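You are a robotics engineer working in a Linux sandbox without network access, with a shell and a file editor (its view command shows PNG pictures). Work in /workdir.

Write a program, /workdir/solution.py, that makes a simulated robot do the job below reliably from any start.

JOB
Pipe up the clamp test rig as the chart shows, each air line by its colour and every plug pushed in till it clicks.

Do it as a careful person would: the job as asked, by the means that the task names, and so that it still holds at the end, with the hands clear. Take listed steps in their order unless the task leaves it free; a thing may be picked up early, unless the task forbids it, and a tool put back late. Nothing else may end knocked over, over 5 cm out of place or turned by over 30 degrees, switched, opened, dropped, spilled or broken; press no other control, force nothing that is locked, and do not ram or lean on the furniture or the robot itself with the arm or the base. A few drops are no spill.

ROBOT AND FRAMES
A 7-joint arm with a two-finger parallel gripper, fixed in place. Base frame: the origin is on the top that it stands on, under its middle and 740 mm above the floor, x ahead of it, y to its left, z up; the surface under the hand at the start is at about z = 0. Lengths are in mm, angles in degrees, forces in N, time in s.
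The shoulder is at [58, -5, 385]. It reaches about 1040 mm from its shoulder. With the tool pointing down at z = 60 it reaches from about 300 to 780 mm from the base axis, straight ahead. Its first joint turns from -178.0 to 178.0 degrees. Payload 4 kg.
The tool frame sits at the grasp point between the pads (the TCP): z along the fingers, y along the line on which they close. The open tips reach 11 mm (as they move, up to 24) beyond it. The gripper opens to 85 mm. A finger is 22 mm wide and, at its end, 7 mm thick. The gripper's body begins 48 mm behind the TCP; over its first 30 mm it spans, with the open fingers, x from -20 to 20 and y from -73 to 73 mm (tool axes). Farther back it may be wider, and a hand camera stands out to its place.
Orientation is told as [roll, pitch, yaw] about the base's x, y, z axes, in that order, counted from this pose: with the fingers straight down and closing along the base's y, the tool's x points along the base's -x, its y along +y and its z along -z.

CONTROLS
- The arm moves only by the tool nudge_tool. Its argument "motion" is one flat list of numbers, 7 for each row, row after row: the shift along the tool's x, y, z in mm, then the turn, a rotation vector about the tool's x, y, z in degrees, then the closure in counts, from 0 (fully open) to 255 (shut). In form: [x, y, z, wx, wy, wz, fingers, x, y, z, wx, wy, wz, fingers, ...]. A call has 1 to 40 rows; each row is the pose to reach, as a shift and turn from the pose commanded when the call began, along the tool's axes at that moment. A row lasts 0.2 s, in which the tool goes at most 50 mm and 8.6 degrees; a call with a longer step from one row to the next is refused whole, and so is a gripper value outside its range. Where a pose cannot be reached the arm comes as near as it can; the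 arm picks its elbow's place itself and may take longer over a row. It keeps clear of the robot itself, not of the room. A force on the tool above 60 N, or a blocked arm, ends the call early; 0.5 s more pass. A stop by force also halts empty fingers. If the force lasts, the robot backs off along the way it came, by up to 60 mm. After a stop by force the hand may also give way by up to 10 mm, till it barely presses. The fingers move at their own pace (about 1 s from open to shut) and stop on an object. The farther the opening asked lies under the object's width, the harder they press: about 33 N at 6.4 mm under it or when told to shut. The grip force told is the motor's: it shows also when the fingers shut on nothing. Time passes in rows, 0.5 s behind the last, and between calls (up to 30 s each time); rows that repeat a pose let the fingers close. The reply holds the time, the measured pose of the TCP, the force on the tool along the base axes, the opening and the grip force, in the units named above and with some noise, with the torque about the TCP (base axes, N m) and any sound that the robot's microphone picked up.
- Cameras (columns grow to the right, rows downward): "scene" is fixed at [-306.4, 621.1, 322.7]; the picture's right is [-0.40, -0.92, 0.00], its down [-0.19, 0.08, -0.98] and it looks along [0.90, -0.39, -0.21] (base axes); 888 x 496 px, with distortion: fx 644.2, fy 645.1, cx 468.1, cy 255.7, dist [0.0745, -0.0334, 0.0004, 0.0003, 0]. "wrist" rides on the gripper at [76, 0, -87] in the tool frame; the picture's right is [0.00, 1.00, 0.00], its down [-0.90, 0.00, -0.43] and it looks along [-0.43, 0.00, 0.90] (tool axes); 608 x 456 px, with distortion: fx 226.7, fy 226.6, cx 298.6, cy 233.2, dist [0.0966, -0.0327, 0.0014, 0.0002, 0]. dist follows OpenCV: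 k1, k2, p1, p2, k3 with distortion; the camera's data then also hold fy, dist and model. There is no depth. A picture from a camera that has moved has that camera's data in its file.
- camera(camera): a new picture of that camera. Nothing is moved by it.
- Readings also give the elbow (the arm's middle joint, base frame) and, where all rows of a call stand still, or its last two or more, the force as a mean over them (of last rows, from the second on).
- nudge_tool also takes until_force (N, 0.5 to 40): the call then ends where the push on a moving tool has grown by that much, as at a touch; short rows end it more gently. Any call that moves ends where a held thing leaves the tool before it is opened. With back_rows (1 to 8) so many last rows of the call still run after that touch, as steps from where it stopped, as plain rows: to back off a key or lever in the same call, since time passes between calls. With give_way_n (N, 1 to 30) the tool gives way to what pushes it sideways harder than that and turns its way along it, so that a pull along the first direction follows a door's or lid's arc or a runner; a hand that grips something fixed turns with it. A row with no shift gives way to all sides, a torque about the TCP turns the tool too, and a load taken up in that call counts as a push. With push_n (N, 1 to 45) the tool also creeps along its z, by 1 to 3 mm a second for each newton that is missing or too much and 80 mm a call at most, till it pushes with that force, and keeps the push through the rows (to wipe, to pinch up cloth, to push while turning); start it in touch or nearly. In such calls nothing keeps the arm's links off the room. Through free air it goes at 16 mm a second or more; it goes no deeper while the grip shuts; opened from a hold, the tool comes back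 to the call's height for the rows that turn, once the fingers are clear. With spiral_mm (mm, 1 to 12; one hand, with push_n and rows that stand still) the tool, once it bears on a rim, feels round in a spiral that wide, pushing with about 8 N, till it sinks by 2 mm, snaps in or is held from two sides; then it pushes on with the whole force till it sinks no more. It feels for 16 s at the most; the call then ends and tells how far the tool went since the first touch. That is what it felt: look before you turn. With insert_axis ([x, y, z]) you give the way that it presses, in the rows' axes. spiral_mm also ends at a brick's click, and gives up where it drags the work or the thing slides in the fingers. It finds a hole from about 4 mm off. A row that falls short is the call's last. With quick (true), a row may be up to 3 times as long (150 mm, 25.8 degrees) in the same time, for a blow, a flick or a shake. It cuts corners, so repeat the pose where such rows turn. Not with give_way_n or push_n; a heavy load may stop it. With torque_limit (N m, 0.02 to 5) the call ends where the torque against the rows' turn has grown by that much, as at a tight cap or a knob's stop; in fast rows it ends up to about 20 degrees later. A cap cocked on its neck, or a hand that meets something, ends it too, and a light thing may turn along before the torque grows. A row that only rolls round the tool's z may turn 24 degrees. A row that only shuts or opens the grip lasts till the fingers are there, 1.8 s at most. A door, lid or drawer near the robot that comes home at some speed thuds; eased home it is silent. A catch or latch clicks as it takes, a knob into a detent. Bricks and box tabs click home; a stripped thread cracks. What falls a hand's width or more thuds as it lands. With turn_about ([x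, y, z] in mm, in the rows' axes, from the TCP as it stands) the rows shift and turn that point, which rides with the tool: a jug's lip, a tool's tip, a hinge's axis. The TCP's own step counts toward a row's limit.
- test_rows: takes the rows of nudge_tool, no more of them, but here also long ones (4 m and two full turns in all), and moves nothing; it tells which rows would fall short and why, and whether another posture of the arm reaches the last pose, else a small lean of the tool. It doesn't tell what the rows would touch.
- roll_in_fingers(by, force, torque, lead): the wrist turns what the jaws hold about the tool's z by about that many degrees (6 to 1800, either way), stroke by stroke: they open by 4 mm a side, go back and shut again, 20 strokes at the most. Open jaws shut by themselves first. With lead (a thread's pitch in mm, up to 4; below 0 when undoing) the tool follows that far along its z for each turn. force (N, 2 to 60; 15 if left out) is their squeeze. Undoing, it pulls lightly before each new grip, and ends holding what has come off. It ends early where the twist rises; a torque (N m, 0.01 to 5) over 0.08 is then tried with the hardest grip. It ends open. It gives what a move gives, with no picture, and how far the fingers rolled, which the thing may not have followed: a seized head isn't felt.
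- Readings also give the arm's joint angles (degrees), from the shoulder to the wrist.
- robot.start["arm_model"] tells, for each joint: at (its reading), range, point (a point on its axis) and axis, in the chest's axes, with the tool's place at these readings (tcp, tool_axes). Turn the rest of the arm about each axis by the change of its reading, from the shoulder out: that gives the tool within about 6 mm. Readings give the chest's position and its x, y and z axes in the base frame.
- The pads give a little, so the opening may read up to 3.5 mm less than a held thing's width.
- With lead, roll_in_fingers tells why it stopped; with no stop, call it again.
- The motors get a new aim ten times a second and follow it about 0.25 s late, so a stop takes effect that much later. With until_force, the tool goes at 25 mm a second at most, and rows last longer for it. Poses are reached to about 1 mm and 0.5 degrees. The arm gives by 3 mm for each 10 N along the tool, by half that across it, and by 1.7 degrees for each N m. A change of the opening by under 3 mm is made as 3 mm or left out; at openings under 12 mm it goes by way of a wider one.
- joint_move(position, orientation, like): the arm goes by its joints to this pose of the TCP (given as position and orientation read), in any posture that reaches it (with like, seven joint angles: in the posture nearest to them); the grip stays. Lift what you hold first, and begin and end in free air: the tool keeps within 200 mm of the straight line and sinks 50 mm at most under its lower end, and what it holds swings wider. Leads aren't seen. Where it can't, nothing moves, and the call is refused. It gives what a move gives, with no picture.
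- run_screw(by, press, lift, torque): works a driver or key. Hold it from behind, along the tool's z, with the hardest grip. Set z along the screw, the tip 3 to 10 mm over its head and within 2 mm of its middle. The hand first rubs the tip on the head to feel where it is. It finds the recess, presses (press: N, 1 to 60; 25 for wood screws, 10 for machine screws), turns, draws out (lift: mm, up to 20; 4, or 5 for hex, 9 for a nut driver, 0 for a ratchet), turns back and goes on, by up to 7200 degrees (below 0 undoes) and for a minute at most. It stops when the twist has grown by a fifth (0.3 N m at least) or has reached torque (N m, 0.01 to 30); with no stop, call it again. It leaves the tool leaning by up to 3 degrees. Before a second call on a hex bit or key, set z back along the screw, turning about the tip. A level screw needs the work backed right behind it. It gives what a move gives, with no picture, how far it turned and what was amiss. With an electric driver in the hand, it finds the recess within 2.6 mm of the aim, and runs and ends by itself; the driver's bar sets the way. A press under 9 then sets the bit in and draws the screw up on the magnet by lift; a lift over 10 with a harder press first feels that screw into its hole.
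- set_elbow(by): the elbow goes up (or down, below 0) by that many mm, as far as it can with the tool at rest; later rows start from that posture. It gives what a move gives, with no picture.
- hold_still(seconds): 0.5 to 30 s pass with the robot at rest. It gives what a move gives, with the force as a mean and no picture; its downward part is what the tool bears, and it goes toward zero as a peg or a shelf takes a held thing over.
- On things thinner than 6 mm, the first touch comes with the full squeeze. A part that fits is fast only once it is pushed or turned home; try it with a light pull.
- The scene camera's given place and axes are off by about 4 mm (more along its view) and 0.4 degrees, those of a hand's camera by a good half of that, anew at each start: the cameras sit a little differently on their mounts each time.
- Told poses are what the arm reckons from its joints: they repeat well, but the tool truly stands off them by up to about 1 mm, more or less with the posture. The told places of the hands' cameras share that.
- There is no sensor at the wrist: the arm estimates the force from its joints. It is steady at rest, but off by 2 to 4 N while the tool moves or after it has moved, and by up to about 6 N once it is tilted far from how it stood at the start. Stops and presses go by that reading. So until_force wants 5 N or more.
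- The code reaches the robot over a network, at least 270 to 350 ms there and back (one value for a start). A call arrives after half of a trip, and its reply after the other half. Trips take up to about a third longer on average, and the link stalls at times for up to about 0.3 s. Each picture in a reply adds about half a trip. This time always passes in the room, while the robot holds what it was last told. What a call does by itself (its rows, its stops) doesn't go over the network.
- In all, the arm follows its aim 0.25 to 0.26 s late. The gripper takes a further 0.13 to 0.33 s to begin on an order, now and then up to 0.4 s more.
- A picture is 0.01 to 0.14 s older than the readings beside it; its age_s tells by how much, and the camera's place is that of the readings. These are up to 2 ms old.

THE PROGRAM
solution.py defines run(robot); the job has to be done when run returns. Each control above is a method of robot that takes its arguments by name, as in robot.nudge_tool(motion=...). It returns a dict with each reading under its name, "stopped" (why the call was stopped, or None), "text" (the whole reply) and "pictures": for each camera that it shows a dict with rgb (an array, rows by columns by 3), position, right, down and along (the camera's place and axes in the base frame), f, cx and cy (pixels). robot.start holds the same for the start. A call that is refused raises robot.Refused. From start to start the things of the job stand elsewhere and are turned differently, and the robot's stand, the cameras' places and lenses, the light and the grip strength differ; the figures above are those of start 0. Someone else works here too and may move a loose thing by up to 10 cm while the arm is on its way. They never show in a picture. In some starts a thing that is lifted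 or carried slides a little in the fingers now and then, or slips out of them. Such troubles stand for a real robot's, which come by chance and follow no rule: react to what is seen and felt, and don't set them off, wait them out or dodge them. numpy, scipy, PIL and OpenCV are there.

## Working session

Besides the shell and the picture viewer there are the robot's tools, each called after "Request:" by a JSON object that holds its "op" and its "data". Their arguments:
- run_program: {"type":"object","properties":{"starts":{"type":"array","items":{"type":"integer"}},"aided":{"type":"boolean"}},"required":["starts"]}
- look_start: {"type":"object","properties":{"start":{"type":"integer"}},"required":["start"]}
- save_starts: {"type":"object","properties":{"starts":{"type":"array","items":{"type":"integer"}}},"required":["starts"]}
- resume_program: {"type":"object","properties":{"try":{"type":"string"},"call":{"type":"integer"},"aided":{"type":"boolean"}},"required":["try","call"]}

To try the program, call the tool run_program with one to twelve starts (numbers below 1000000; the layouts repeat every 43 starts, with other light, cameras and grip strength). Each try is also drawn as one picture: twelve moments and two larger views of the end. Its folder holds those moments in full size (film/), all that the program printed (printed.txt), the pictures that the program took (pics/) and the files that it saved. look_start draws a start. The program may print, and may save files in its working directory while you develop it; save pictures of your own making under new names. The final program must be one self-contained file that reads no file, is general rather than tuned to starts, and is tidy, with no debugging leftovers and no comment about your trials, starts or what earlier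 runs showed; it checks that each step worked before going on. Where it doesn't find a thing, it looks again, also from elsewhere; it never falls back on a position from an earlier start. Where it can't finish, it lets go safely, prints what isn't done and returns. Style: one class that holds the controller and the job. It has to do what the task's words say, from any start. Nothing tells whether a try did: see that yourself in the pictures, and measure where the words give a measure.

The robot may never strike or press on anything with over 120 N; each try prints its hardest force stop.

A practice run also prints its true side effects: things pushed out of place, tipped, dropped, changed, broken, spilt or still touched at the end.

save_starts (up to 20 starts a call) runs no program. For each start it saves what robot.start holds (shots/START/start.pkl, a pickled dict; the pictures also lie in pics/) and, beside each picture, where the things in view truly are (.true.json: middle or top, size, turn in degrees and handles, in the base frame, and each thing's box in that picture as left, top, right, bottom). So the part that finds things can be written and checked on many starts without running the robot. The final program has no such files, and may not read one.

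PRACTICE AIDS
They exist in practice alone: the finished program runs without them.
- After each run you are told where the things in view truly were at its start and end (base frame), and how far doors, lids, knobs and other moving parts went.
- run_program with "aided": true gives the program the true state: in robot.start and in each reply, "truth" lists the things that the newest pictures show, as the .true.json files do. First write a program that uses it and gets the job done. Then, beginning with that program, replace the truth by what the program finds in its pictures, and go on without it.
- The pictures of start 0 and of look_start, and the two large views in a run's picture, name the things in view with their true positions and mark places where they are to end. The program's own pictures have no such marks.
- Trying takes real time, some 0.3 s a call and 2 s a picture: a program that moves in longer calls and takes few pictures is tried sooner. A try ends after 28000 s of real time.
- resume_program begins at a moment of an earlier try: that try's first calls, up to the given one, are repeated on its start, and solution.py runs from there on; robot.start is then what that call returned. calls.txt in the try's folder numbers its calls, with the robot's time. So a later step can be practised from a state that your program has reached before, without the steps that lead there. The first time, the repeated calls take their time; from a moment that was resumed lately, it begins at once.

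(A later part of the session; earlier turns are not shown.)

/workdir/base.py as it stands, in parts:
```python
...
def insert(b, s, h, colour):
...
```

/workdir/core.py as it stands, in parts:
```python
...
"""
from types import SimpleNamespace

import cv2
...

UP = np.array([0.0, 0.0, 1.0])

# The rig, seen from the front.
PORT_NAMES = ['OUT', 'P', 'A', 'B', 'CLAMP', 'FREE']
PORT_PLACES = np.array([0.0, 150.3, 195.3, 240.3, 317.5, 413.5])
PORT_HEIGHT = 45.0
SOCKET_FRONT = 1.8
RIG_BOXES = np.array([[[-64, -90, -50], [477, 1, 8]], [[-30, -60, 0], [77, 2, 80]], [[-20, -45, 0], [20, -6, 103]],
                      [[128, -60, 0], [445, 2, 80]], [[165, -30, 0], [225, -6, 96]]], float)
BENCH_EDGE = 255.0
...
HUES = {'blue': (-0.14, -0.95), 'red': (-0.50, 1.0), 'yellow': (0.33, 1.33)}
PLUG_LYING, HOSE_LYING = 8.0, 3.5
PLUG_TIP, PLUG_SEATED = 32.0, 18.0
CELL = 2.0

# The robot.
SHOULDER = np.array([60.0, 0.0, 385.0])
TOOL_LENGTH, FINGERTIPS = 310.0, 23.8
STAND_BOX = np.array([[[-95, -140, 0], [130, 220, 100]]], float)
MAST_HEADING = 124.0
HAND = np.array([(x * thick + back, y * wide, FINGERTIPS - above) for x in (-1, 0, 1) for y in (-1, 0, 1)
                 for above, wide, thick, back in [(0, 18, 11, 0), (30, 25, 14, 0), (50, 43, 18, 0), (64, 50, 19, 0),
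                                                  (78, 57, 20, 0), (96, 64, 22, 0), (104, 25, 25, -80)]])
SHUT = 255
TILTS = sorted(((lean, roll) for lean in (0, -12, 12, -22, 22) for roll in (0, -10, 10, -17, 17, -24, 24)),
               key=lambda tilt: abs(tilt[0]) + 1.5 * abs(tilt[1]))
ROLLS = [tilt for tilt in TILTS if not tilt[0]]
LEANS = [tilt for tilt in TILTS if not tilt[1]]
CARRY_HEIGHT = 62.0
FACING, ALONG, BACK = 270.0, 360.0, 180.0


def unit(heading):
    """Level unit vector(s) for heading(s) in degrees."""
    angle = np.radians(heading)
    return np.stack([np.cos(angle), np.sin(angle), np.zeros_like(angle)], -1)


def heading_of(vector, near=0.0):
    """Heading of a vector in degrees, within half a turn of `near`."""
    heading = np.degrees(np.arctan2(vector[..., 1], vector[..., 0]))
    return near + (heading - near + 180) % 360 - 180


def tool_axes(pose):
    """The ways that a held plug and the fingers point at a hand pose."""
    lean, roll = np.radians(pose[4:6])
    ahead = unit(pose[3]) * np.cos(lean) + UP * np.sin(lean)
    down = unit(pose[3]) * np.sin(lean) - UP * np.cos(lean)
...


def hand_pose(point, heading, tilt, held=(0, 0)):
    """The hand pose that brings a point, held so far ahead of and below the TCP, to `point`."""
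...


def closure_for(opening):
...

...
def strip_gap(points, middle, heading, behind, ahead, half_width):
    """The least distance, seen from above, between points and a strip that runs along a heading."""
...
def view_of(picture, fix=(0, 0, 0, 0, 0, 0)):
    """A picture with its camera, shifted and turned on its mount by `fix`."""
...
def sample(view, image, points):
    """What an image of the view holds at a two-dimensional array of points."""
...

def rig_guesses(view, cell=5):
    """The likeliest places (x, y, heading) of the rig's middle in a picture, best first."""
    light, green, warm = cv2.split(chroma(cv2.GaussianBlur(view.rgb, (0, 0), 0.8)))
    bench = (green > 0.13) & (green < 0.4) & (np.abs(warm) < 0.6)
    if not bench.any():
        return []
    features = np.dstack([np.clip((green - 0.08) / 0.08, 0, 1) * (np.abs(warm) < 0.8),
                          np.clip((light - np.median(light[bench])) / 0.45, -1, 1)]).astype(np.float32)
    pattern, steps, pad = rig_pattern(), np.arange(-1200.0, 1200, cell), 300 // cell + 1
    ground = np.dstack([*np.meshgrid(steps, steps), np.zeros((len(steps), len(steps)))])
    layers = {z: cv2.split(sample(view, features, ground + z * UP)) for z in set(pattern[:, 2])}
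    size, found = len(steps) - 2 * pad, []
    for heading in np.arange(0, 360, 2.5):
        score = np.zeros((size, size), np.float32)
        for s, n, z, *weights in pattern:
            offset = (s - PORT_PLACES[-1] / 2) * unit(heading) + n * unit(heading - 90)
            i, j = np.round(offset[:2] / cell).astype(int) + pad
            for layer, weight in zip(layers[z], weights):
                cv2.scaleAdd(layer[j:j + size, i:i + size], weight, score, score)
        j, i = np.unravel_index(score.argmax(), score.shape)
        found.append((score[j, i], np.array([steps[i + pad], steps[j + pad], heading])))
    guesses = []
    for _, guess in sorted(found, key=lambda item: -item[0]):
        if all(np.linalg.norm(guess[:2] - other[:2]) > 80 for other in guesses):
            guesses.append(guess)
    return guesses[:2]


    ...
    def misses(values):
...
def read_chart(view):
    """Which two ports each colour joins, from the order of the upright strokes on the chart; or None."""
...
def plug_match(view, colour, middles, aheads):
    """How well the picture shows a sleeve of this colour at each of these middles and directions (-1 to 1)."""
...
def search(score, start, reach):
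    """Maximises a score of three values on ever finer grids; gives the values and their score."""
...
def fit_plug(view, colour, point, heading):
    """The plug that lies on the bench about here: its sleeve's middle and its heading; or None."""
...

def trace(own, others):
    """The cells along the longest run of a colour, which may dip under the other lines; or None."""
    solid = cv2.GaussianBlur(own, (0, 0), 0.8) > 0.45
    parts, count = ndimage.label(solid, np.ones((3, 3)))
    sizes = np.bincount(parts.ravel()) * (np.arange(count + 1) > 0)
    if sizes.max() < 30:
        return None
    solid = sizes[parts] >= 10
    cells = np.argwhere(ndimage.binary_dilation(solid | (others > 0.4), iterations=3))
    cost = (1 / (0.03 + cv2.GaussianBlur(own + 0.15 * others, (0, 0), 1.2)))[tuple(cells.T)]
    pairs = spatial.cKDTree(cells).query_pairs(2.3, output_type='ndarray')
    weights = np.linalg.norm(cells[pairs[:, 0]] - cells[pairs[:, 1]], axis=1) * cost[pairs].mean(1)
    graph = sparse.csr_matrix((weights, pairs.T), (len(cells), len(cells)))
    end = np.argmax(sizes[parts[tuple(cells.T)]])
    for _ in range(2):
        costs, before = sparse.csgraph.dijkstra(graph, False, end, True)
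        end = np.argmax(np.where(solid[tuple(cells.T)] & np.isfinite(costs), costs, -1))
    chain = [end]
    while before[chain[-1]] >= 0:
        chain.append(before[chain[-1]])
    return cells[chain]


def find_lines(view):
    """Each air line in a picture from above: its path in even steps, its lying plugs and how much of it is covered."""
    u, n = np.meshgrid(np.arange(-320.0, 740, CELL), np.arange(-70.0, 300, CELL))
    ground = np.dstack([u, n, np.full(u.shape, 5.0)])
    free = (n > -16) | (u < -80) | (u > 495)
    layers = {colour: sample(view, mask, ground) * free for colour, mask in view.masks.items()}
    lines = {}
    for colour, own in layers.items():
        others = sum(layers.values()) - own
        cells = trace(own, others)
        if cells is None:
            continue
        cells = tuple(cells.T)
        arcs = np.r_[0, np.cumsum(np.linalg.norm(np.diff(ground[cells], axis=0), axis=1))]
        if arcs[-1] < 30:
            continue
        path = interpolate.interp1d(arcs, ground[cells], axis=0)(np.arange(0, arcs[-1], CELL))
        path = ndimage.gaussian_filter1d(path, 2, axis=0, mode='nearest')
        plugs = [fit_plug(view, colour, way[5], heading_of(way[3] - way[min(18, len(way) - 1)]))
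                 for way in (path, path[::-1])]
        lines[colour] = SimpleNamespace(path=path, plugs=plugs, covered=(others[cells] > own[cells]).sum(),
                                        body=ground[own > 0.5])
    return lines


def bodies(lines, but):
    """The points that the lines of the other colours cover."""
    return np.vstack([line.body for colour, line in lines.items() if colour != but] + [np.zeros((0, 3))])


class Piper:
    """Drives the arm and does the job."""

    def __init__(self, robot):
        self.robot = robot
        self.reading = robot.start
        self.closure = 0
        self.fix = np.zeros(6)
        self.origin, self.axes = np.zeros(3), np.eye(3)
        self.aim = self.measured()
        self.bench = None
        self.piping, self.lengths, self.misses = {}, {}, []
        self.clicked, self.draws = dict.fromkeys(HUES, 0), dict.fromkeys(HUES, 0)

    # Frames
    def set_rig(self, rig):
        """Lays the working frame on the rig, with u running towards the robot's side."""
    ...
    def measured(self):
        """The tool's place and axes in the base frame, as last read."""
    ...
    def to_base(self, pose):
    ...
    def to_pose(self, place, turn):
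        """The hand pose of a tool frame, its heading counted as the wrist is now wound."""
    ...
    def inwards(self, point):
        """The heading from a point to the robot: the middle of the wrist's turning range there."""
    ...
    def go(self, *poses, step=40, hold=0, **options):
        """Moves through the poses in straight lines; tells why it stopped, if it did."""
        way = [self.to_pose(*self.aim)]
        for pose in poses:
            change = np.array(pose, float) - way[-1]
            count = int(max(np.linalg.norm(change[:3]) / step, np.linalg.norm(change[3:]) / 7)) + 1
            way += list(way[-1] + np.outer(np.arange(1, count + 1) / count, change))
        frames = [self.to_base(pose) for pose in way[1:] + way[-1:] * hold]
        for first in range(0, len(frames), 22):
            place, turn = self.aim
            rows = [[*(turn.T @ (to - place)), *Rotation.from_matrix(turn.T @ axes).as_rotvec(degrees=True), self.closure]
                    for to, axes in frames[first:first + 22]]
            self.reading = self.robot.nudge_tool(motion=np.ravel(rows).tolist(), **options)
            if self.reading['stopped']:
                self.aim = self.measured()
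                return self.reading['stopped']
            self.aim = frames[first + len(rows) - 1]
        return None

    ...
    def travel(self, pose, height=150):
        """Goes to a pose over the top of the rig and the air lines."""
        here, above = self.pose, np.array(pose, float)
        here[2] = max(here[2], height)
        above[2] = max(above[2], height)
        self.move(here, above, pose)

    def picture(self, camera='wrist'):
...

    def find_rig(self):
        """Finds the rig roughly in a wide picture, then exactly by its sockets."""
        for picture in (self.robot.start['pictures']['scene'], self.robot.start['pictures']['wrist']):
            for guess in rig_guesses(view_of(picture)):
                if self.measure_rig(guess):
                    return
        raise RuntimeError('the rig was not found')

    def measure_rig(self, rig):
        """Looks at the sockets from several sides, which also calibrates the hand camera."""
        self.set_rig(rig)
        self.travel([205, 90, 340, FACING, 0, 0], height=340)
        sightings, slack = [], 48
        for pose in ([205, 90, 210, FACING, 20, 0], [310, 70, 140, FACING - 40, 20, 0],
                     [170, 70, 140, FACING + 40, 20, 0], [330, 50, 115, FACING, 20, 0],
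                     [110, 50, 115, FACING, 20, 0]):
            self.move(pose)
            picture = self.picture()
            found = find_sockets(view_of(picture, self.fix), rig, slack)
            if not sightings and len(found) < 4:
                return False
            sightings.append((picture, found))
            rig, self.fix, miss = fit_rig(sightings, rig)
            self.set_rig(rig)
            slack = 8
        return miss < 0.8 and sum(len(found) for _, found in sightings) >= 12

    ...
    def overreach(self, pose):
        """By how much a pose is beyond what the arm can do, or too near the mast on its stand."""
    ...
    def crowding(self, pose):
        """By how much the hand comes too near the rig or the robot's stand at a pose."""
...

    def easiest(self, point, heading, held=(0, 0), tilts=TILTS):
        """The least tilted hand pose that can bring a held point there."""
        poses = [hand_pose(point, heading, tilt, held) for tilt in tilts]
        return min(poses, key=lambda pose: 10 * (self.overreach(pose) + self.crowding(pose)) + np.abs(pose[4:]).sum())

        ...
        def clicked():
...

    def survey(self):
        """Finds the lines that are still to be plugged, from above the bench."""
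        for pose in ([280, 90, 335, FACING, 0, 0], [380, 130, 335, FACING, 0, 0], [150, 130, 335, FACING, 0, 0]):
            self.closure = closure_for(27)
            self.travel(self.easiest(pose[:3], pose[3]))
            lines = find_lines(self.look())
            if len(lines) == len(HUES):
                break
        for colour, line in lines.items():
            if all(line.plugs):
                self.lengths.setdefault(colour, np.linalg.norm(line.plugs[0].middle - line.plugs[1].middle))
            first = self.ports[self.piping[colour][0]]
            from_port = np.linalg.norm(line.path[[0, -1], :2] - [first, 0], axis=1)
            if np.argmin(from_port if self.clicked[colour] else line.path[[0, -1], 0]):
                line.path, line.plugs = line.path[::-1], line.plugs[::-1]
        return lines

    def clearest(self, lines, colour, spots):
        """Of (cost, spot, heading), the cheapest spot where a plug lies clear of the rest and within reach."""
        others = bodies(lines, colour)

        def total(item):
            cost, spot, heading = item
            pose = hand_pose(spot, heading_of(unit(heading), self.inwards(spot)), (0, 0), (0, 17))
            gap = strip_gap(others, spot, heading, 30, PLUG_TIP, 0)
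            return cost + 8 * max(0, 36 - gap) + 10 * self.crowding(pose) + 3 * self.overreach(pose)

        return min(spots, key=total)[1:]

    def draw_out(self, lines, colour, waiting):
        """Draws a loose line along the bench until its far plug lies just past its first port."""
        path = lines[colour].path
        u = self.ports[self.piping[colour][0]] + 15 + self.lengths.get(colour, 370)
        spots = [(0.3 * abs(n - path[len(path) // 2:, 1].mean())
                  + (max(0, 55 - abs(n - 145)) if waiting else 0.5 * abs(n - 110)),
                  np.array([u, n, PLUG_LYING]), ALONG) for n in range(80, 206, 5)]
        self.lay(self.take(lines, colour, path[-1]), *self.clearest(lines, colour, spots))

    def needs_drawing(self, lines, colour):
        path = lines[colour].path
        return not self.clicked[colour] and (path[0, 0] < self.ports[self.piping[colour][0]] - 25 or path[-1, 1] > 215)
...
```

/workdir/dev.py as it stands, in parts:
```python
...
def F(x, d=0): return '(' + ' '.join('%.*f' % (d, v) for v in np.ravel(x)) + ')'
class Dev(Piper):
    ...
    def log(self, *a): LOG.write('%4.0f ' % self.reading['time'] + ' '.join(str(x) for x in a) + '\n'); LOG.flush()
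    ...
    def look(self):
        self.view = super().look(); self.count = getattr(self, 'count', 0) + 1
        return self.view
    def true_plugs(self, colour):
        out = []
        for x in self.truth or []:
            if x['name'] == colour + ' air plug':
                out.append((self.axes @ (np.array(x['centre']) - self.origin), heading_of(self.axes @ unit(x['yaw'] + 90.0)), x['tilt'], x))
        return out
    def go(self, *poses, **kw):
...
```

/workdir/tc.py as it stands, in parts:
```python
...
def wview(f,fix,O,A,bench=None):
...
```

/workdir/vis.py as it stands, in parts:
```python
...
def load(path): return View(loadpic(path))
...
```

```bash
cd /workdir && cp core.py core_v1.py && python - <<'EOF'
s=open('core.py').read()
def rep(a,b,cnt=1):
    global s
    assert s.count(a)>=1,a
    s=s.replace(a,b,cnt)
rep("from types import SimpleNamespace\n","from itertools import permutations\nfrom types import SimpleNamespace\n")
rep("UP = np.array([0.0, 0.0, 1.0])\n","UP = np.array([0.0, 0.0, 1.0])\nOUT, RAISE = np.eye(6)[1:3]\n")
rep("""PLUG_TIP, PLUG_SEATED = 32.0, 18.0
CELL = 2.0
""","""PLUG_TIP, PLUG_SEATED = 32.0, 18.0
SLEEVE_ENDS = np.array([-13.3, 15.5])
LOOKS_SEATED = 23.0
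USUAL_LENGTH = 370.0
CELL = 2.0

# Lanes along the rig for three, two or one loose lines, in the order in which they will be plugged.
LANES = {3: [(72, 168, 218), (72, 218, 168), (130, 78, 208), (130, 208, 78), (172, 72, 118), (172, 118, 72)],
         2: [(95, 208), (140, 78)], 1: [(120,)]}
LAST_LANE_START = 260.0
""")
rep("""CARRY_HEIGHT = 62.0
FACING, ALONG, BACK = 270.0, 360.0, 180.0
""","""CARRY_HEIGHT = 62.0
LIFT = (CARRY_HEIGHT - PLUG_LYING) * RAISE
HELD = (0, 17)
FACING, ALONG, BACK = 270.0, 360.0, 185.0
TRIES_PER_LINE, COMBING_TRIES = 26, 14
""")
rep("""    bench = (green > 0.13) & (green < 0.4) & (np.abs(warm) < 0.6)
    if not bench.any():
        return []
    features = np.dstack([np.clip((green - 0.08) / 0.08, 0, 1) * (np.abs(warm) < 0.8),
""","""    green, warm = green - np.percentile(green, 15), warm - np.median(warm)
    bench = (green > 0.1) & (green < 0.35) & (np.abs(warm) < 0.5)
    if not bench.any():
        return []
    features = np.dstack([np.clip((green - 0.05) / 0.08, 0, 1) * (np.abs(warm) < 0.7),
""")
rep('''def trace(own, others):''','''def plug_in_port(view, colour, u):
    """How far out from the rig's face a plug of this colour seems to sit in the port at u; or None."""
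    n, shift = [grid.ravel() for grid in np.meshgrid(np.arange(12.0, 36, 0.25), np.arange(-3.0, 4))]
    match = plug_match(view, colour, np.column_stack([u + shift, n, np.full_like(n, PORT_HEIGHT)]),
                       unit(np.full_like(n, FACING)))
    return n[match.argmax()] if match.max() > 0.7 else None


def sleeve_ends(view, colour, pose, held):
    """How far ahead of the TCP the held sleeve seems to begin and to end."""
    ahead, down = tool_axes(pose)
    t, y = np.meshgrid(np.arange(-35.0, 30, 0.25), np.arange(-6.0, 7))
    points = pose[:3] + held[1] * down + t[..., None] * ahead + y[..., None] * np.cross(ahead, down)
    share = sample(view, view.masks[colour], points).mean(0)
    return t[0, share >= 0.8 * share.max()][[0, -1]]


def trace(own, others):''')
i=s.index('def find_lines(view):'); j=s.index('class Piper:')
s=s[:i]+'''def find_lines(view):
    """Each air line in a picture from above: its path in even steps, its lying plugs and the lines on top of it."""
    u, n = np.meshgrid(np.arange(-320.0, 760, CELL), np.arange(-70.0, BENCH_EDGE + 8, CELL))
    ground = np.dstack([u, n, np.full(u.shape, 5.0)])
    free = (n > -16) | (u < -80) | (u > 495)
    layers = {colour: sample(view, mask, ground) * free for colour, mask in view.masks.items()}
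    lines = {}
    for colour, own in layers.items():
        cells = trace(own, sum(layers.values()) - own)
        if cells is None:
            continue
        points = ground[tuple(cells.T)]
        arcs = np.r_[0, np.cumsum(np.linalg.norm(np.diff(points, axis=0), axis=1))]
        if arcs[-1] < 40:
            continue
        path = interpolate.interp1d(arcs, points, axis=0)(np.arange(0, arcs[-1], CELL))
        path = ndimage.gaussian_filter1d(path, 2, axis=0, mode='nearest')
        plugs = [fit_plug(view, colour, way[5], heading_of(way[3] - way[18])) for way in (path, path[::-1])]
        metal = [plug.middle + t * unit(plug.heading) + y * unit(plug.heading + 90)
                 for plug in plugs if plug for t, y in ((14, -7), (14, 7), (20, -4), (20, 4), (26, 0), (PLUG_TIP, 0))]
        shown = {other: sample(view, mask, path[None]) for other, mask in view.masks.items()}
        lines[colour] = SimpleNamespace(
            path=path, plugs=plugs, body=np.vstack([ground[own > 0.5], *metal]), hidden=0,
            under={other for other in shown if (shown[other] > shown[colour] + 0.1).sum() > 1})
    return lines


def turned(line):
    """The same line, told from its other end."""
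    return SimpleNamespace(**{**vars(line), 'path': line.path[::-1], 'plugs': line.plugs[::-1]})


def ends_of(line):
    """Where the middles of a line's two plugs are."""
    return [plug.middle if plug else point for plug, point in zip(line.plugs, line.path[[5, -6]])]


def holds_on(line):
    """The places (point, heading, way behind the plug) to grip a line at or near the start of its path."""
    path, plug = line.path, line.plugs[0]
    holds = [(plug.middle, plug.heading, 0)] if plug else []
    for k in range(22 if plug else 6, min(len(path) - 6, 110), 3):
        if path[k, 1] < BENCH_EDGE - 12:
            behind = k * CELL - 10 + (0 if plug else line.hidden)
            holds.append((np.r_[path[k, :2], HOSE_LYING], heading_of(path[k - 5] - path[k + 5]), behind))
    return holds


def bodies(lines, but):
    """The points that the lines of the other colours cover."""
    return np.vstack([line.body for colour, line in lines.items() if colour != but] + [np.zeros((0, 3))])


def tangling(lines, lanes, order):
    """How much the lines would drag on each other if they were moved to their lanes in this order."""
    places, cost = {colour: lines[colour].path[::3] for colour in lanes}, 0
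    for k, colour in enumerate(order):
        for other in set(lanes) - {colour}:
            beside = places[other][:, 1].mean()
            cost += 6 * (other in lines[colour].under and other not in order[:k])
            cost += 4 * (other in order[k:] and spatial.distance.cdist(lanes[colour], places[other]).min() < 15)
            cost += 1.5 * ((places[colour][:, 1].mean() > beside) != (lanes[colour][0, 1] > beside))
        places[colour] = lanes[colour]
    return cost


'''+s[j:]

rep("""        self.origin, self.axes = np.zeros(3), np.eye(3)
        self.aim = self.measured()
        self.bench = None
        self.piping, self.lengths, self.misses = {}, {}, []
        self.clicked, self.draws = dict.fromkeys(HUES, 0), dict.fromkeys(HUES, 0)
""","""        self.origin, self.axes, self.shoulder = np.zeros(3), np.eye(3), SHOULDER
        self.names, self.ports, self.boxes = PORT_NAMES, PORT_PLACES, RIG_BOXES
        self.aim = self.measured()
        self.bench = None
        self.snapped = False
        self.piping, self.lengths, self.sitting = {}, {}, {}
        self.clicked, self.misses = set(), []
""")
rep("""            if self.reading['stopped']:
                self.aim""","""            self.snapped |= 'snap' in str(self.reading.get('heard'))
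            if self.reading['stopped']:
                self.aim""")
rep("""        here[2] = max(here[2], height)
        above[2] = max(above[2], height)
        self.move(here, above, pose)
""","""        here[2] = max(here[2], height)
        above[2] = max(above[2], height)
        self.move(here, *self.detour(here, above), pose)
""")
i=s.index('    def find_rig(self):'); j=s.index('    def measure_rig(')
s=s[:i]+'''    def wide_pictures(self):
        """Pictures in which to look for the rig: those of the start, then new ones with the hand elsewhere."""
        yield from (self.robot.start['pictures'][camera] for camera in ('scene', 'wrist'))
        for point in np.array([[380.0, 0, 400], [330, 220, 400], [330, -220, 400]]):
            self.origin, self.axes, self.shoulder = np.zeros(3), np.eye(3), SHOULDER
            self.move(np.r_[self.pose[:2], point[2], self.pose[3], 0, 0], [*point, self.inwards(point) + 150, 0, 0])
            yield from (self.picture(camera) for camera in ('scene', 'wrist'))

    def find_rig(self):
        """Finds the rig roughly in a wide picture, then exactly by its sockets."""
        for picture in self.wide_pictures():
            for guess in rig_guesses(view_of(picture)):
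                try:
                    if self.measure_rig(guess):
                        return
                except RuntimeError as trouble:
                    print(f'Looking again: {trouble}.')
        raise RuntimeError('the rig was not found')

'''+s[j:]
i=s.index('    def easiest(')
s=s[:i]+'''    def hindrance(self, pose):
        return self.overreach(pose) + self.crowding(pose)

    def easiest(self, point, heading, held=(0, 0), tilts=TILTS):
        """The least tilted hand pose that can bring a held point there."""
        poses = [hand_pose(point, heading, tilt, held) for tilt in tilts]
        if not self.hindrance(poses[0]):
            return poses[0]
        return min(poses, key=lambda pose: 10 * self.hindrance(pose) + np.abs(pose[4:]).sum())

    def detour(self, start, goal):
        """Poses along the straight way to a goal, moved out from the rig where the hand has no room."""
        way = np.linspace(start, goal, int(np.linalg.norm(goal[:3] - start[:3]) / 75) + 2)[1:]
        for pose in way[:-1]:
            pose += min(range(0, 81, 10), key=lambda out: self.hindrance(pose + out * OUT) + out / 5) * OUT
        return way

    # Taking hold and letting go

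    def fingers(self, closure):
        """Opens or shuts the fingers with the hand at rest; gives the opening."""
        self.closure = closure
        self.go(self.to_pose(*self.aim), hold=1)
        return self.reading['gripper_width']

    def settle(self, pose):
        """Takes out what is left of the hand's error at a pose in free air."""
        miss = pose - self.pose
        if np.linalg.norm(miss[:3]) > 0.7:
            self.go(self.to_pose(*self.aim) + np.r_[miss[:3], 0, 0, 0])

    def grip_at(self, point, heading, behind, opening, flipped):
        """The least tilted grip that takes a plug or hose off the bench at this point; or None."""
        turn = heading_of(unit(heading + flipped), self.inwards(point))
        for tilt in LEANS if behind else TILTS:
            lean, roll = np.radians(np.abs(tilt))
            depth = (point[2] - 0.8 - (opening / 2 + 7) * np.sin(roll) - 11 * np.sin(lean)) / np.cos(roll)
            pose = hand_pose(point, turn, tilt, (0, FINGERTIPS - depth))
            if not self.hindrance(pose):
                return SimpleNamespace(pose=pose, point=point, heading=heading, held=(0, FINGERTIPS - depth),
                                       behind=behind, opening=opening, flipped=flipped)
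        return None

    def best_grip(self, holds, others):
        """The best grip at one of these holds. A square one holds the plug so that it can be plugged in."""
        best = None
        for point, heading, behind in holds:
            for opening, flipped in ((15, 0), (15, 180)) if behind else ((28, 0), (22, 0), (28, 180), (22, 180)):
                clear = strip_gap(others, point, heading, 11, 11, opening / 2 + 7) > 1.5
                cost = (30 + 0.4 * behind if behind else 28 - opening) + 120 * (not clear) + flipped / 9
                cost += 50 * sum(np.linalg.norm(point[:2] - miss[:2]) < 12 for miss in self.misses)
                grip = (not best or cost < best.cost) and self.grip_at(point, heading, behind, opening, flipped)
                if grip:
                    grip.cost = cost + 2 * np.abs(grip.pose[4:]).sum()
                    grip.square = (clear and not (behind or flipped or grip.pose[4:].any())
                                   and strip_gap(others, point, heading, 25, PLUG_TIP, 5) > 0)
                    best = grip if not best or grip.cost < best.cost else best
        if not best:
            raise RuntimeError('there is no way to take hold of the line')
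        return best

    def take(self, lines, colour, end):
        """Takes hold of a line by or near one of its ends, after a close look at the place."""
        plugged = [np.array([self.ports[port], 0, 0]) for port in self.clicked & set(self.piping[colour])]
        holds = [hold for hold in holds_on(turned(lines[colour]) if end else lines[colour])
                 if all(np.linalg.norm(hold[0] - port) > 165 for port in plugged) or not hold[2]]
        plan = self.best_grip(holds, bodies(lines, colour))
        self.closure = closure_for(plan.opening)
        over = plan.point + 20 * unit(plan.pose[3])
        self.travel(self.easiest(np.r_[over[:2], 135], plan.pose[3]))

        close = find_lines(self.look())
        ways = [close[colour], turned(close[colour])] if colour in close else []
        holds = [(point, heading, behind and max(plan.behind + (plan.point - point) @ unit(plan.heading), 20))
                 for way in ways for point, heading, behind in holds_on(way)
                 if np.linalg.norm(point - plan.point) < 60 and unit(heading) @ unit(plan.heading) > 0.5]
        if not holds or (not plan.behind and all(behind for _, _, behind in holds)):
            self.misses.append(plan.point)
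            raise RuntimeError(f'the {colour} line is not where it was')
        grip = self.best_grip(holds, bodies(close, colour))
        self.grasp(grip)
        return grip

    def grasp(self, grip):
        """Brings the open fingers down round a plug or hose and shuts them on it."""
        self.misses.append(grip.point)
        self.closure = closure_for(grip.opening)
        down = np.r_[tool_axes(grip.pose)[1], 0, 0, 0]
        self.move(grip.pose - 105 * down, grip.pose - 22 * down)
        self.settle(grip.pose - 22 * down)
        self.go(grip.pose, step=5, until_force=10)
        short = self.pose[2] - grip.pose[2]
        if short > (3 if grip.behind else 8):
            raise RuntimeError('the fingers came down on something')
        width = self.fingers(SHUT)
        if not (2 < width < 11 if grip.behind else 11 < width < 21):
            raise RuntimeError('the fingers did not close on the line')
        grip.square = grip.square and short < 3 and width > 16
        if grip.square:
            grip.held = (0, (grip.point - self.pose[:3]) @ down[:3])
        self.misses.clear()

    def carry(self, *poses, step=25):
        """Moves what the fingers hold and makes sure that they still hold it."""
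        width = self.reading['gripper_width']
        self.move(*poses, step=step)
        if self.reading['gripper_width'] < width - 3:
            raise RuntimeError('the line slipped out of the fingers')

    def lay(self, grip, spot, heading):
        """Puts the held line down so that its plug lies at this spot."""
        here = self.pose
        if abs(here[5]) > 5 and here[1] < 70:
            here[1:3] = 75, here[2] + 1
            self.carry(here, step=15)
            if abs(here[5]) > 12:
                self.let_go()
                return
        here[2] = max(here[2], (grip.pose + LIFT)[2] if grip.point[2] < PORT_HEIGHT else 0)
        point = spot - grip.behind * unit(heading)
        middle = self.inwards(point)
        heading = np.clip(heading_of(unit(heading + grip.flipped), here[3]), middle - 158, middle + 158)
        pose = self.easiest(np.r_[point[:2], PLUG_LYING], heading, grip.held)
        lean, roll = np.radians(np.abs(pose[4:]))
        pose[2] = FINGERTIPS * np.cos(lean) * np.cos(roll) + 20 * np.sin(roll) + 14 * np.sin(lean) + 2
        self.carry(here, step=15)
        self.carry(*self.detour(here, pose + LIFT), pose + 16 * RAISE)
        self.go(pose, step=5, until_force=10)
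        self.let_go()

    def let_go(self):
        """Eases any load off the hand, opens the fingers a little and lifts them clear."""
        self.go(self.pose)
        self.fingers(min(self.closure, closure_for(27)))
        here = self.pose
        if here[2] < 135:
            self.go(here - (140 - here[2]) * np.r_[tool_axes(here)[1], 0, 0, 0], step=25)

    def give_up_hold(self):
        """After a mishap: lowers to the bench whatever the fingers still hold, and lets go."""
        self.aim, here = self.measured(), self.pose
        if self.closure == SHUT and self.reading['gripper_width'] > 2 and here[2] > FINGERTIPS + 12:
            here[1] = np.clip(here[1], 75, BENCH_EDGE - 40)
            self.go(here, np.r_[here[:2], FINGERTIPS + 4, here[3:]], step=5, until_force=12)
        self.let_go()

    # Plugging in

    def plug_in(self, grip, colour, port, forwards):
        """Carries the held plug round to a port and pushes it in; tells whether it went in."""
        u, held = self.ports[port], grip.held
        turns = [(70, 100, 45), (15, 62, 15)] if forwards else [(-5, 78, -70), (-5, 58, -35)]
        way = [self.easiest([u + du, n, CARRY_HEIGHT], FACING + turn, held, ROLLS) for du, n, turn in turns]
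        tilt = self.easiest([u, PLUG_TIP, PORT_HEIGHT], FACING, held, ROLLS)[4:]
        touch = hand_pose([u, PLUG_TIP, PORT_HEIGHT], FACING, tilt, held)
        clear = touch + 16 * OUT + (CARRY_HEIGHT - PORT_HEIGHT) * RAISE

        lifted = self.pose + LIFT
        self.carry(lifted, step=15)
        self.carry(*self.detour(lifted, way[0]), way[1], clear, touch + 10 * OUT, step=20)
        if np.abs(sleeve_ends(self.look(), colour, self.pose, held) - SLEEVE_ENDS).max() < 3.7:
            self.move(touch + 6 * OUT)
            self.settle(touch + 6 * OUT)
            if self.enter(touch[1]):
                self.push_home(port)
                self.let_go()
                return True
        self.go(self.pose, clear, *way[::-1], step=15)
        return False

    def enter(self, touch):
        """Feels the held plug's tip into the socket ahead, which it meets at this n; tells whether it is in."""
        self.snapped = False
        aim = self.to_pose(*self.aim)
        self.go(aim - (6 + PLUG_TIP - PLUG_SEATED) * OUT, step=3, until_force=9)
        if self.snapped or self.pose[1] < touch - 5:
            self.aim = self.to_base(np.r_[aim[0], self.pose[1], aim[2:]])
            return True
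        self.go(self.pose + 2 * OUT)
        self.go(self.to_pose(*self.aim), hold=2, push_n=25, spiral_mm=6, insert_axis=[-1, 0, 0])
        self.aim = self.measured()
        return self.snapped or self.pose[1] < touch - 5

    def push_home(self, port):
        """Pushes the held plug on into its port and listens for the click."""
        if not self.snapped:
            self.go(self.to_pose(*self.aim) - 25 * OUT, step=4, until_force=24)
        self.go(self.pose)
        if self.snapped:
            self.clicked.add(port)

    def press_again(self, port):
        """Grips a plug that sits in its port without a click and pushes it home; gives the grip if it came out instead."""
        point = np.array([self.ports[port], self.sitting[port] - 1.5, PORT_HEIGHT])
        grip = SimpleNamespace(pose=self.easiest(point, FACING, HELD, ROLLS), point=point, held=HELD,
                               behind=0, opening=26, flipped=0, square=False)
        self.closure = closure_for(grip.opening)
        self.travel(grip.pose - 105 * np.r_[tool_axes(grip.pose)[1], 0, 0, 0])
        self.grasp(grip)
        self.snapped = False
        self.push_home(port)
        if self.sitting[port] < LOOKS_SEATED:
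            self.clicked.add(port)
        if port in self.clicked or self.go(self.pose + 40 * OUT, step=4, until_force=18):
            self.let_go()
            return None
        return grip

    # Sorting the lines on the bench

    def survey(self):
        """Finds the lines from above, each told from its plugged or else its far end, and checks the ports."""
        for point in ([280, 90, 335], [380, 130, 335], [150, 130, 335]):
            self.closure = closure_for(27)
            self.travel(self.easiest(point, FACING))
            view = self.look()
            lines = find_lines(view)
            if len(lines) == len(HUES):
                break
        for colour, line in lines.items():
            for port in self.piping[colour]:
                self.sitting[port] = plug_in_port(view, colour, self.ports[port])
                gone = np.linalg.norm(line.body[:, :2] - [self.ports[port], 10], axis=1).min() > 55
                if gone or (self.sitting[port] or 0) > LOOKS_SEATED:
                    self.clicked.discard(port)
            plugged = self.clicked & set(self.piping[colour])
            ends = np.array(ends_of(line))
            if all(line.plugs) and not plugged:
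                self.lengths[colour] = max(self.lengths.get(colour, 0), np.linalg.norm(ends[1] - ends[0]))
            line.hidden = max(0, self.lengths.get(colour, USUAL_LENGTH) + 30 - len(line.path) * CELL)
            if np.argmin(np.linalg.norm(ends - [self.ports[min(plugged)], 0, 0], axis=1) if plugged else ends[:, 0]):
                lines[colour] = turned(line)
        return lines

    def lane_moves(self, line, colour, n, slack):
        """The lane at n for a loose line, and the moves (end, spot, heading) that bring the line into it."""
        first, length = self.piping[colour][0], self.lengths.get(colour, USUAL_LENGTH)
        start = max([self.ports[first] + 15] + [self.ports[b] + 45 for a, b in self.piping.values() if a < first])
        while start < LAST_LANE_START and self.overreach(hand_pose([start - 25, n, PLUG_LYING], FACING, (0, 0), HELD)):
            start += 10
        start = min(start, LAST_LANE_START)
        (far, near), moves = ends_of(line), []
        if abs(near[1] - n) > slack or far[0] < start - 25:
            near = np.array([np.clip(far[0], start, LAST_LANE_START) + length, n, PLUG_LYING])
            moves.append((1, near, ALONG))
        spot = np.array([min(near[0] - length - 8, LAST_LANE_START), n, PLUG_LYING])
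        beside_others = np.interp(170, line.path[:, 0], line.path[:, 1]) if far[0] < 170 else far[1]
        if abs(beside_others - n) > slack or far[0] > spot[0] + 45:
            moves.insert(0 if far[0] > spot[0] + 45 else 1, (0, spot, BACK))
        return np.linspace(spot - [PLUG_TIP, 0, 0], spot + [length + PLUG_TIP, 0, 0], 60), moves

    def comb(self, lines):
        """Makes the next move that sorts the loose lines into lanes, the upper ones first; tells whether one was due."""
        loose = [colour for colour in self.piping if colour in lines and not self.clicked & set(self.piping[colour])]
        plans = []
        for places in LANES[len(loose)]:
            lanes, moves, effort = {}, {}, 0
            for colour, n in zip(loose, places):
                lanes[colour], moves[colour] = self.lane_moves(lines[colour], colour, n, 15 if loose[1:] else 50)
                for end, spot, heading in moves[colour]:
                    effort += 1 + abs(spot[1] - ends_of(lines[colour])[end][1]) / 200
                    effort += self.hindrance(self.easiest(spot, heading, HELD)) / 3
            for order in permutations(colour for colour in loose if moves[colour]):
                plans.append((effort + tangling(lines, lanes, order), order and (order[0], *moves[order[0]][0])))
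        move = min(plans, key=lambda plan: plan[0])[1]
        if move:
            colour, end, spot, heading = move
            self.lay(self.take(lines, colour, end), spot, heading)
        return bool(move)

    def rest_place(self, lines, colour):
        """A spot and heading where the plug that is next can be laid down, clear of the rest, for a square grip."""
        length, others = self.lengths.get(colour, USUAL_LENGTH), bodies(lines, colour)
        plugged = self.clicked & set(self.piping[colour])
        if plugged:
            start = np.array([self.ports[min(plugged)], 10, PLUG_LYING])
            side = np.array([1 if min(plugged) == self.piping[colour][0] else -1, 1, 1])
            spots = [(2 * abs(angle - 26) + abs(slack - 55) / 2, start + side * (length - slack) * unit(angle),
                      heading_of(side * unit(2 * (angle - 32)), FACING))
                     for angle in range(16, 34, 2) for slack in (40, 55, 70)]
        else:
            near = ends_of(lines[colour])[1]
            spots = [(0.3 * abs(n - min(near[1], 170)) + short / 2,
                      np.array([near[0] + short - 8 - np.sqrt(length ** 2 - (n - near[1]) ** 2), n, PLUG_LYING]), BACK)
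                     for n in range(75, 216, 10) for short in (0, 25, 50, 75)]

        def total(item):
            cost, spot, heading = item
            gap = strip_gap(others, spot, heading, 30, PLUG_TIP, 0)
            return cost + 8 * max(0, 32 - gap) + 10 * self.hindrance(hand_pose(spot, heading, (0, 0), HELD))

        return min(spots, key=total)[1:]

    # The job

    def find_piping(self):
        """Reads off the chart which ports each line joins; the lines and ports farther from the robot come first."""
        self.move([205, 90, 335, FACING, 0, 0])
        self.look()
        for pose in ([205, -20, 340, FACING, 35, 0], [260, 0, 320, FACING, 40, 0], [150, -40, 360, FACING, 30, 0]):
            self.move(pose)
            piping = read_chart(self.look())
            if piping:
                self.piping = dict(sorted(piping.items(), key=lambda item: item[1]))
                return
        raise RuntimeError('the chart could not be read')

    def step(self, lines, colour, may_comb):
        """Does the next thing for a line: sorts the loose lines, frees a plug, plugs it in or pushes it home."""
        if colour not in lines:
            raise RuntimeError(f'the {colour} line was not found')
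        open_ports = [port for port in self.piping[colour] if port not in self.clicked]
        sitting = [port for port in open_ports if self.sitting[port]]
        loose = len(open_ports) == 2
        if sitting:
            grip = self.press_again(sitting[0])
            if not grip:
                return
        elif loose and may_comb and self.comb(lines):
            return
        else:
            grip = self.take(lines, colour, 0 if loose else 1)
            if grip.square and self.plug_in(grip, colour, open_ports[0], open_ports[0] == self.piping[colour][1]):
                return
        self.lay(grip, *self.rest_place(lines, colour))

    def pipe_up(self):
        """Works through the lines, with a new look before each step and after the last."""
        tries = dict.fromkeys(self.piping, 0)
        for _ in range(len(tries) * TRIES_PER_LINE + 5):
            try:
                lines = self.survey()
                due = [colour for colour, ports in self.piping.items()
                       if not self.clicked >= set(ports) and tries[colour] < TRIES_PER_LINE]
                if not due:
                    return
                tries[due[0]] += 1
                self.step(lines, due[0], tries[due[0]] <= COMBING_TRIES)
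            except (RuntimeError, self.robot.Refused) as trouble:
                print(f'Trying again: {trouble}.')
                self.give_up_hold()

    def work(self):
        try:
            self.find_rig()
            self.find_piping()
            self.pipe_up()
        except (RuntimeError, self.robot.Refused) as trouble:
            print(f'Stopped: {trouble}.')
            self.give_up_hold()
        undone = [name for port, name in enumerate(self.names) if port not in self.clicked]
        print(f'Not done: no plug has clicked into {", ".join(undone)}.' if undone else 'All six plugs have clicked in.')


def run(robot):
    Piper(robot).work()
'''
open('core.py','w').write(s)

d=open('dev.py').read()
i=d.index("    def survey(self):"); 
d=d[:i]+'''    def survey(self):
        lines = super().survey()
        self.log('SURVEY#%d' % len(self.sheets), ' | '.join(c[0] + ''.join('<' + o[0] for o in l.under) + ' ' + ' '.join(F([*p.middle[:2], p.heading % 360]) if p else 'x' + F(e[:2]) for p, e in zip(l.plugs, l.path[[0, -1]])) for c, l in lines.items()), {k: float(v) for k, v in self.sitting.items() if v})
        sc = 2.0; u, n = np.meshgrid(np.arange(-200., 760, sc), np.arange(-60., 310, sc))
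        im = sample(self.view, self.view.rgb, np.dstack([u, n, 0 * u + 5])); im = np.clip(im * (150 / np.median(im[..., 1])), 0, 255).astype(np.uint8)
        P = lambda p: (int(round((p[0] + 200) / sc)), int(round((p[1] + 60) / sc)))
        for c, l in lines.items():
            for p, e in zip(l.plugs, l.path[[0, -1]]):
                if p: cv2.circle(im, P(p.middle), 1, (0, 0, 0), -1)
                else: cv2.circle(im, P(e), 5, (255, 0, 255), 1)
        cv2.putText(im, '%d t%d' % (len(self.sheets), self.reading['time']), (3, 178), 0, 0.5, (255, 255, 0), 1)
        self.sheets.append(im); ims = self.sheets + [im * 0] * (-len(self.sheets) % 4)
        cv2.imwrite('sheet.png', np.vstack([np.hstack(ims[i:i + 4]) for i in range(0, len(ims), 4)])[..., ::-1])
        return lines
    def take(self, lines, colour, end):
        self.colour = colour
        g = super().take(lines, colour, end)
        self.log(' take', colour, end, F(g.pose), 'behind %.0f open %d flip %d' % (g.behind, g.opening, g.flipped), 'square' if g.square else 'ROUGH', 'held', F(g.held, 1), 'w', self.reading['gripper_width'], 'J', F(self.reading['joint angles']))
        self.held = g.held
        return g
    def lay(self, grip, spot, heading):
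        self.log(' lay', F(spot[:2]), '%.0f' % heading); super().lay(grip, spot, heading)
    def plug_in(self, grip, colour, port, forwards):
        self.inhand = (colour, grip.held)
        try: r = super().plug_in(grip, colour, port, forwards)
        finally: self.inhand = None; self.tag = ''
        self.log(' PLUG', colour, port, r, 'CLICK' if port in self.clicked else 'NOCLICK'); return r
    def enter(self, touch):
        self.tag = 'push'; return super().enter(touch)
    def push_home(self, port):
        self.tag = 'push'
        try: super().push_home(port)
        finally: self.tag = ''
    def press_again(self, port):
        r = super().press_again(port); self.log(' AGAIN', port, port in self.clicked); return r
    def step(self, lines, colour, may_comb):
        try: super().step(lines, colour, may_comb)
        except RuntimeError as e: self.log(' TROUBLE', e); raise

def run(robot):
    p = Dev(robot)
    try:
        if RESUME:
            p.fix, p.bench = np.array(RESUME['fix']), np.array(RESUME['bench']); O, A = np.array(RESUME['O']), np.array(RESUME['A'])
            mid = O + A[0] * PORT_PLACES[-1] / 2 + A[1] * SOCKET_FRONT
            p.set_rig(np.r_[mid[:2], heading_of(A[1]) + 90]); p.piping = RESUME['piping']; p.clicked = set(RESUME['clicked']); p.lengths = RESUME.get('lengths', {})
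            p.pipe_up()
        else: p.work()
    except Exception:
        p.log('CRASH', traceback.format_exc()); print('CRASH')
    p.log('END', len(p.clicked), 'mast %.0f' % p.mast, p.reading.get('stops so far'))
    p.picture()
    for c in HUES: p.log('TRUE', c, [(F(x[0], 1), round(float(x[1])), x[2]) for x in p.true_plugs(c)])
RESUME = None
'''
d=d.replace('''        self.view = super().look(); self.count = getattr(self, 'count', 0) + 1
''','''        self.view = super().look()
        if getattr(self, 'inhand', None):
            colour, held = self.inhand; pose = self.pose; ahead, down = tool_axes(pose); t = ''
            near = sorted(self.true_plugs(colour), key=lambda x: np.linalg.norm(x[0] - pose[:3]))
            if near:
                d = near[0][0] - pose[:3]; t = 'true %s tilt %s dh %.0f' % (F([d @ ahead - 8, d @ down - held[1], d @ np.cross(ahead, down)], 1), near[0][2], (near[0][1] - pose[3] + 90) % 180 - 90)
            self.log('  in_hand', F(sleeve_ends(self.view, colour, pose, held) - SLEEVE_ENDS, 1), t, 'w', self.reading['gripper_width'])
''')
open('dev.py','w').write(d)
EOF
cat core.py dev.py > solution.py && python -m pyflakes core.py; cat > t4.py <<'EOF'
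import glob,re,time,pickle,numpy as np,cv2
from tc import *
from types import SimpleNamespace as NS
rigs=pickle.load(open('rigs.pkl','rb'))
class T(Piper):
    def take(self,lines,colour,end):
        holds=holds_on(turned(lines[colour]) if end else lines[colour]); g=self.best_grip(holds,bodies(lines,colour))
        print('   take',colour,end,np.round(g.pose),round(g.behind),g.opening,g.flipped,g.square,end=' '); return g
    def lay(self,g,spot,h): print('lay',np.round(spot[:2]),h)
    def travel(self,*a): pass
    def look(self): return self.v
for d in sorted(glob.glob('runs/009_*'),key=lambda s:int(s.split('start')[1])):
    k=int(d.split('start')[1]); txt=open(d+'/printed.txt').read()
    fix,O,A=[np.array(eval(re.search(w+r' (.*)',txt).group(1))) for w in ('FIX','ORIGIN','AXES')]
    fs=sorted(glob.glob(d+'/pics/*wrist.png'))
    p=T(NS(start=pickle.load(open(f'shots/{k}/start.pkl','rb')))); p.v=wview(fs[-1],fix,O,A)
    mid = O + A[0] * PORT_PLACES[-1] / 2 + A[1] * SOCKET_FRONT
    p.set_rig(np.r_[mid[:2], heading_of(A[1]) + 90]); p.piping=dict(sorted(read_chart(wview(fs[-2],fix,O,A,p.v.bench)).items(),key=lambda i:i[1]))
    t=time.time(); L=p.survey(); print(k,[(c[0],np.round(np.array(ends_of(L[c]))[:,:2]).astype(int).tolist(),L[c].under or '',round(L[c].hidden)) for c in p.piping]); t1=time.time(); p.comb(L); print('   %.1f %.1f'%(t1-t,time.time()-t1))
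EOF
python t4.py; cat > t5.py <<'EOF'
import pickle,numpy as np
from core import *
rigs=pickle.load(open('rigs.pkl','rb'))
for k in range(30):
    s=pickle.load(open(f'shots/{k}/start.pkl','rb')); x,y,th=rigs[k]; mid=np.array([x,y])+206.75*np.array([np.cos(th),np.sin(th)]); o=[]
    for c in ('scene','wrist'):
        g=rig_guesses(view_of(s['pictures'][c])); o.append([(round(np.linalg.norm(q[:2]-mid)),round((q[2]-np.degrees(th)+180)%360-180)) for q in g])
    print(k,*o)
EOF
python t5.py
```

```text
0 [('b', [[-149, 54], [206, 38]], '', 0), ('r', [[93, 108], [450, 105]], '', 0), ('y', [[-102, 198], [284, 167]], '', 0)]
   take blue 1 [206.  44.  30. 357.   0. -17.] 0 28 0 False lay [371.  72.] 360.0
   1.0 0.2
1 [('b', [[14, 118], [366, 70]], '', 0), ('r', [[114, 55], [470, 54]], '', 0), ('y', [[13, 211], [398, 182]], '', 0)]
   take blue 1 [336.  74.  25. 355.   0.   0.] 34 15 0 False lay [371. 130.] 360.0
   0.9 0.2
2 [('y', [[32, 197], [417, 221]], '', 0), ('r', [[-129, 48], [217, 132]], '', 0), ('b', [[112, 96], [466, 131]], '', 0)]
   take yellow 1 [417. 221.  25. 364.   0.   0.] 0 28 0 True lay [418. 172.] 360.0
   1.0 0.2
3 [('b', [[-54, 129], [295, 60]], '', 0), ('r', [[141, 172], [493, 117]], '', 0), ('y', [[54, 179], [435, 181]], {'red'}, 0)]
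   take blue 1 [296.  64.  28. 351.   0. -10.] 0 28 0 False lay [371.  72.] 360.0
   1.0 0.2
5 [('b', [[-123, -14], [220, 76]], '', 0), ('r', [[132, 117], [481, 194]], {'yellow'}, 0), ('y', [[-65, 216], [303, 107]], '', 0)]
   take blue 1 [220.  76.  25. 375.   0.   0.] 0 28 0 True lay [370.  72.] 360.0
   0.9 0.2
7 [('b', [[-31, 67], [324, 46]], '', 0), ('r', [[92, 112], [444, 56]], {'yellow'}, 0), ('y', [[-140, 70], [243, 121]], '', 0)]
   take yellow 1 [243. 121.  25. 374.   0.   0.] 0 28 0 True lay [646. 218.] 360.0
   1.0 0.2
9 [('b', [[-100, 92], [255, 75]], {'red'}, 0), ('r', [[104, 50], [442, 167]], '', 0), ('y', [[-116, 176], [269, 214]], '', 0)]
   take red 1 [442. 167.  25. 379.   0.   0.] 0 28 0 True lay [568. 168.] 360.0
   1.0 0.2
13 [('b', [[-70, 57], [281, 17]], {'red'}, 0), ('r', [[94, 23], [444, 82]], '', 0), ('y', [[79, 123], [462, 168]], '', 0)]
   take yellow 1 [462. 168.  25. 367.   0.   0.] 0 28 0 True lay [646. 218.] 360.0
   1.0 0.1
14 [('b', [[30, 113], [384, 75]], '', 0), ('r', [[206, 111], [555, 35]], {'blue'}, 0), ('y', [[-112, 122], [270, 183]], '', 0)]
   take yellow 1 [270. 183.  25. 370.   0.   0.] 0 28 0 True lay [647. 208.] 360.0
   1.0 0.2
17 [('y', [[16, 58], [393, 138]], {'blue', 'red'}, 0), ('r', [[-126, 67], [227, 57]], '', 0), ('b', [[93, 75], [451, 96]], {'red'}, 0)]
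   take red 1 [185.  69.  25. 342.   0.   0.] 46 15 0 False lay [571. 208.] 360.0
   1.0 0.2
24 [('b', [[-61, 110], [294, 82]], '', 0), ('r', [[178, 104], [531, 156]], '', 0), ('y', [[107, 182], [473, 63]], {'red'}, 0)]
   take red 1 [531. 156.  25. 362.   0.   0.] 0 28 0 True lay [567. 218.] 360.0
   1.0 0.2
29 [('b', [[-2, 90], [354, 80]], '', 0), ('r', [[120, 215], [446, 80]], '', 0), ('y', [[3, 144], [391, 155]], {'red'}, 0)]
   take red 1 [446.  80.  25. 348.   0.   0.] 0 28 0 True lay [563. 218.] 360.0
   1.0 0.2
0 [(2, 0), (398, -180)] [(376, -180), (257, -5)]
1 [(2, 0), (241, -90)] [(5, 0), (338, -180)]
2 [(4, 0), (810, -150)] [(6, -2), (435, -180)]
3 [(7, 0), (436, -180)] [(8, 0), (225, -20)]
4 [(5, 0), (209, 5)] [(6, 0), (323, -180)]
5 [(13, 0), (633, 90)] [(612, 90), (351, -180)]
6 [(2, 0), (615, 92)] [(25, 0), (401, 178)]
7 [(4, 0), (594, 90)] [(6, 0), (267, -180)]
8 [(6, 0), (612, 90)] [(6, -2), (424, -180)]
9 [(5, 0), (1066, 48)] [(14, 0), (255, -180)]
10 [(2, 0), (366, -180)] [(617, 90), (419, -180)]
11 [(2, 0), (425, -180)] [(12, 0), (171, 5)]
12 [(2, 0), (508, -180)] [(4, -2), (321, -180)]
13 [(2, 0), (593, 90)] [(14, 0), (168, 10)]
14 [(4, 0), (413, -180)] [(18, 2), (383, -180)]
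15 [(2, 0), (611, 90)] [(16, 5), (619, 90)]
16 [(2, 0), (175, -8)] [(4, 0), (371, -180)]
17 [(2, 0), (200, 5)] [(26, 2), (664, 80)]
18 [(2, 0), (193, 8)] [(221, 2), (467, -12)]
19 [(4, 0), (601, 92)] [(6, 0), (332, -180)]
20 [(7, 0), (161, -10)] [(225, -10), (20, 0)]
21 [(2, 0), (157, 12)] [(6, 0), (381, -180)]
22 [(2, 0), (434, -180)] [(32, 0), (146, 8)]
23 [(13, 0), (254, -90)] [(24, 2), (324, -180)]
24 [(2, 0), (236, 115)] [(24, 5), (313, -180)]
25 [(2, 0), (396, 75)] [(11, 0), (191, 18)]
26 [(2, 0), (849, 40)] [(11, 0), (160, 18)]
27 [(2, 0), (319, -12)] [(5, 0), (271, -180)]
28 [(4, 0), (595, 90)] [(17, 0), (282, -180)]
29 [(2, 0), (303, -180)] [(416, -180), (46, 8)]
python3.13: No module named pyflakes
```

```bash
cd /workdir && python - <<'EOF'
s=open('core.py').read()
def rep(a,b,cnt=1):
    global s
    assert s.count(a)>=1,a
    s=s.replace(a,b,cnt)
rep('''def rig_guesses(view, cell=5):
    """The likeliest places (x, y, heading) of the rig's middle in a picture, best first."""''','''def guess_rig(view, cell=5):
    """The likeliest place (x, y, heading) of the rig's middle in a picture; or None."""''')
rep("""    if not bench.any():
        return []
""","""    if not bench.any():
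        return None
""")
rep("""    guesses = []
    for _, guess in sorted(found, key=lambda item: -item[0]):
        if all(np.linalg.norm(guess[:2] - other[:2]) > 80 for other in guesses):
            guesses.append(guess)
    return guesses[:2]
""","""    return max(found, key=lambda item: item[0])[1]
""")
rep("""            for guess in rig_guesses(view_of(picture)):
                try:
                    if self.measure_rig(guess):
                        return
                except RuntimeError as trouble:
                    print(f'Looking again: {trouble}.')
""","""            guess = guess_rig(view_of(picture))
            try:
                if guess is not None and self.measure_rig(guess):
                    return
            except RuntimeError as trouble:
                print(f'Looking again: {trouble}.')
""")
rep("""        self.set_rig(rig)
        self.travel([205, 90, 340, FACING, 0, 0], height=340)
""","""        self.set_rig(rig)
        above = np.array([205, 90, 340, FACING, 0, 0])
        if self.shoulder[1] > 0 or self.overreach(above):
            return False
        self.travel(above, height=340)
""")
open('core.py','w').write(s)
EOF
cat core.py dev.py > solution.py
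```

```text
(no output)
```

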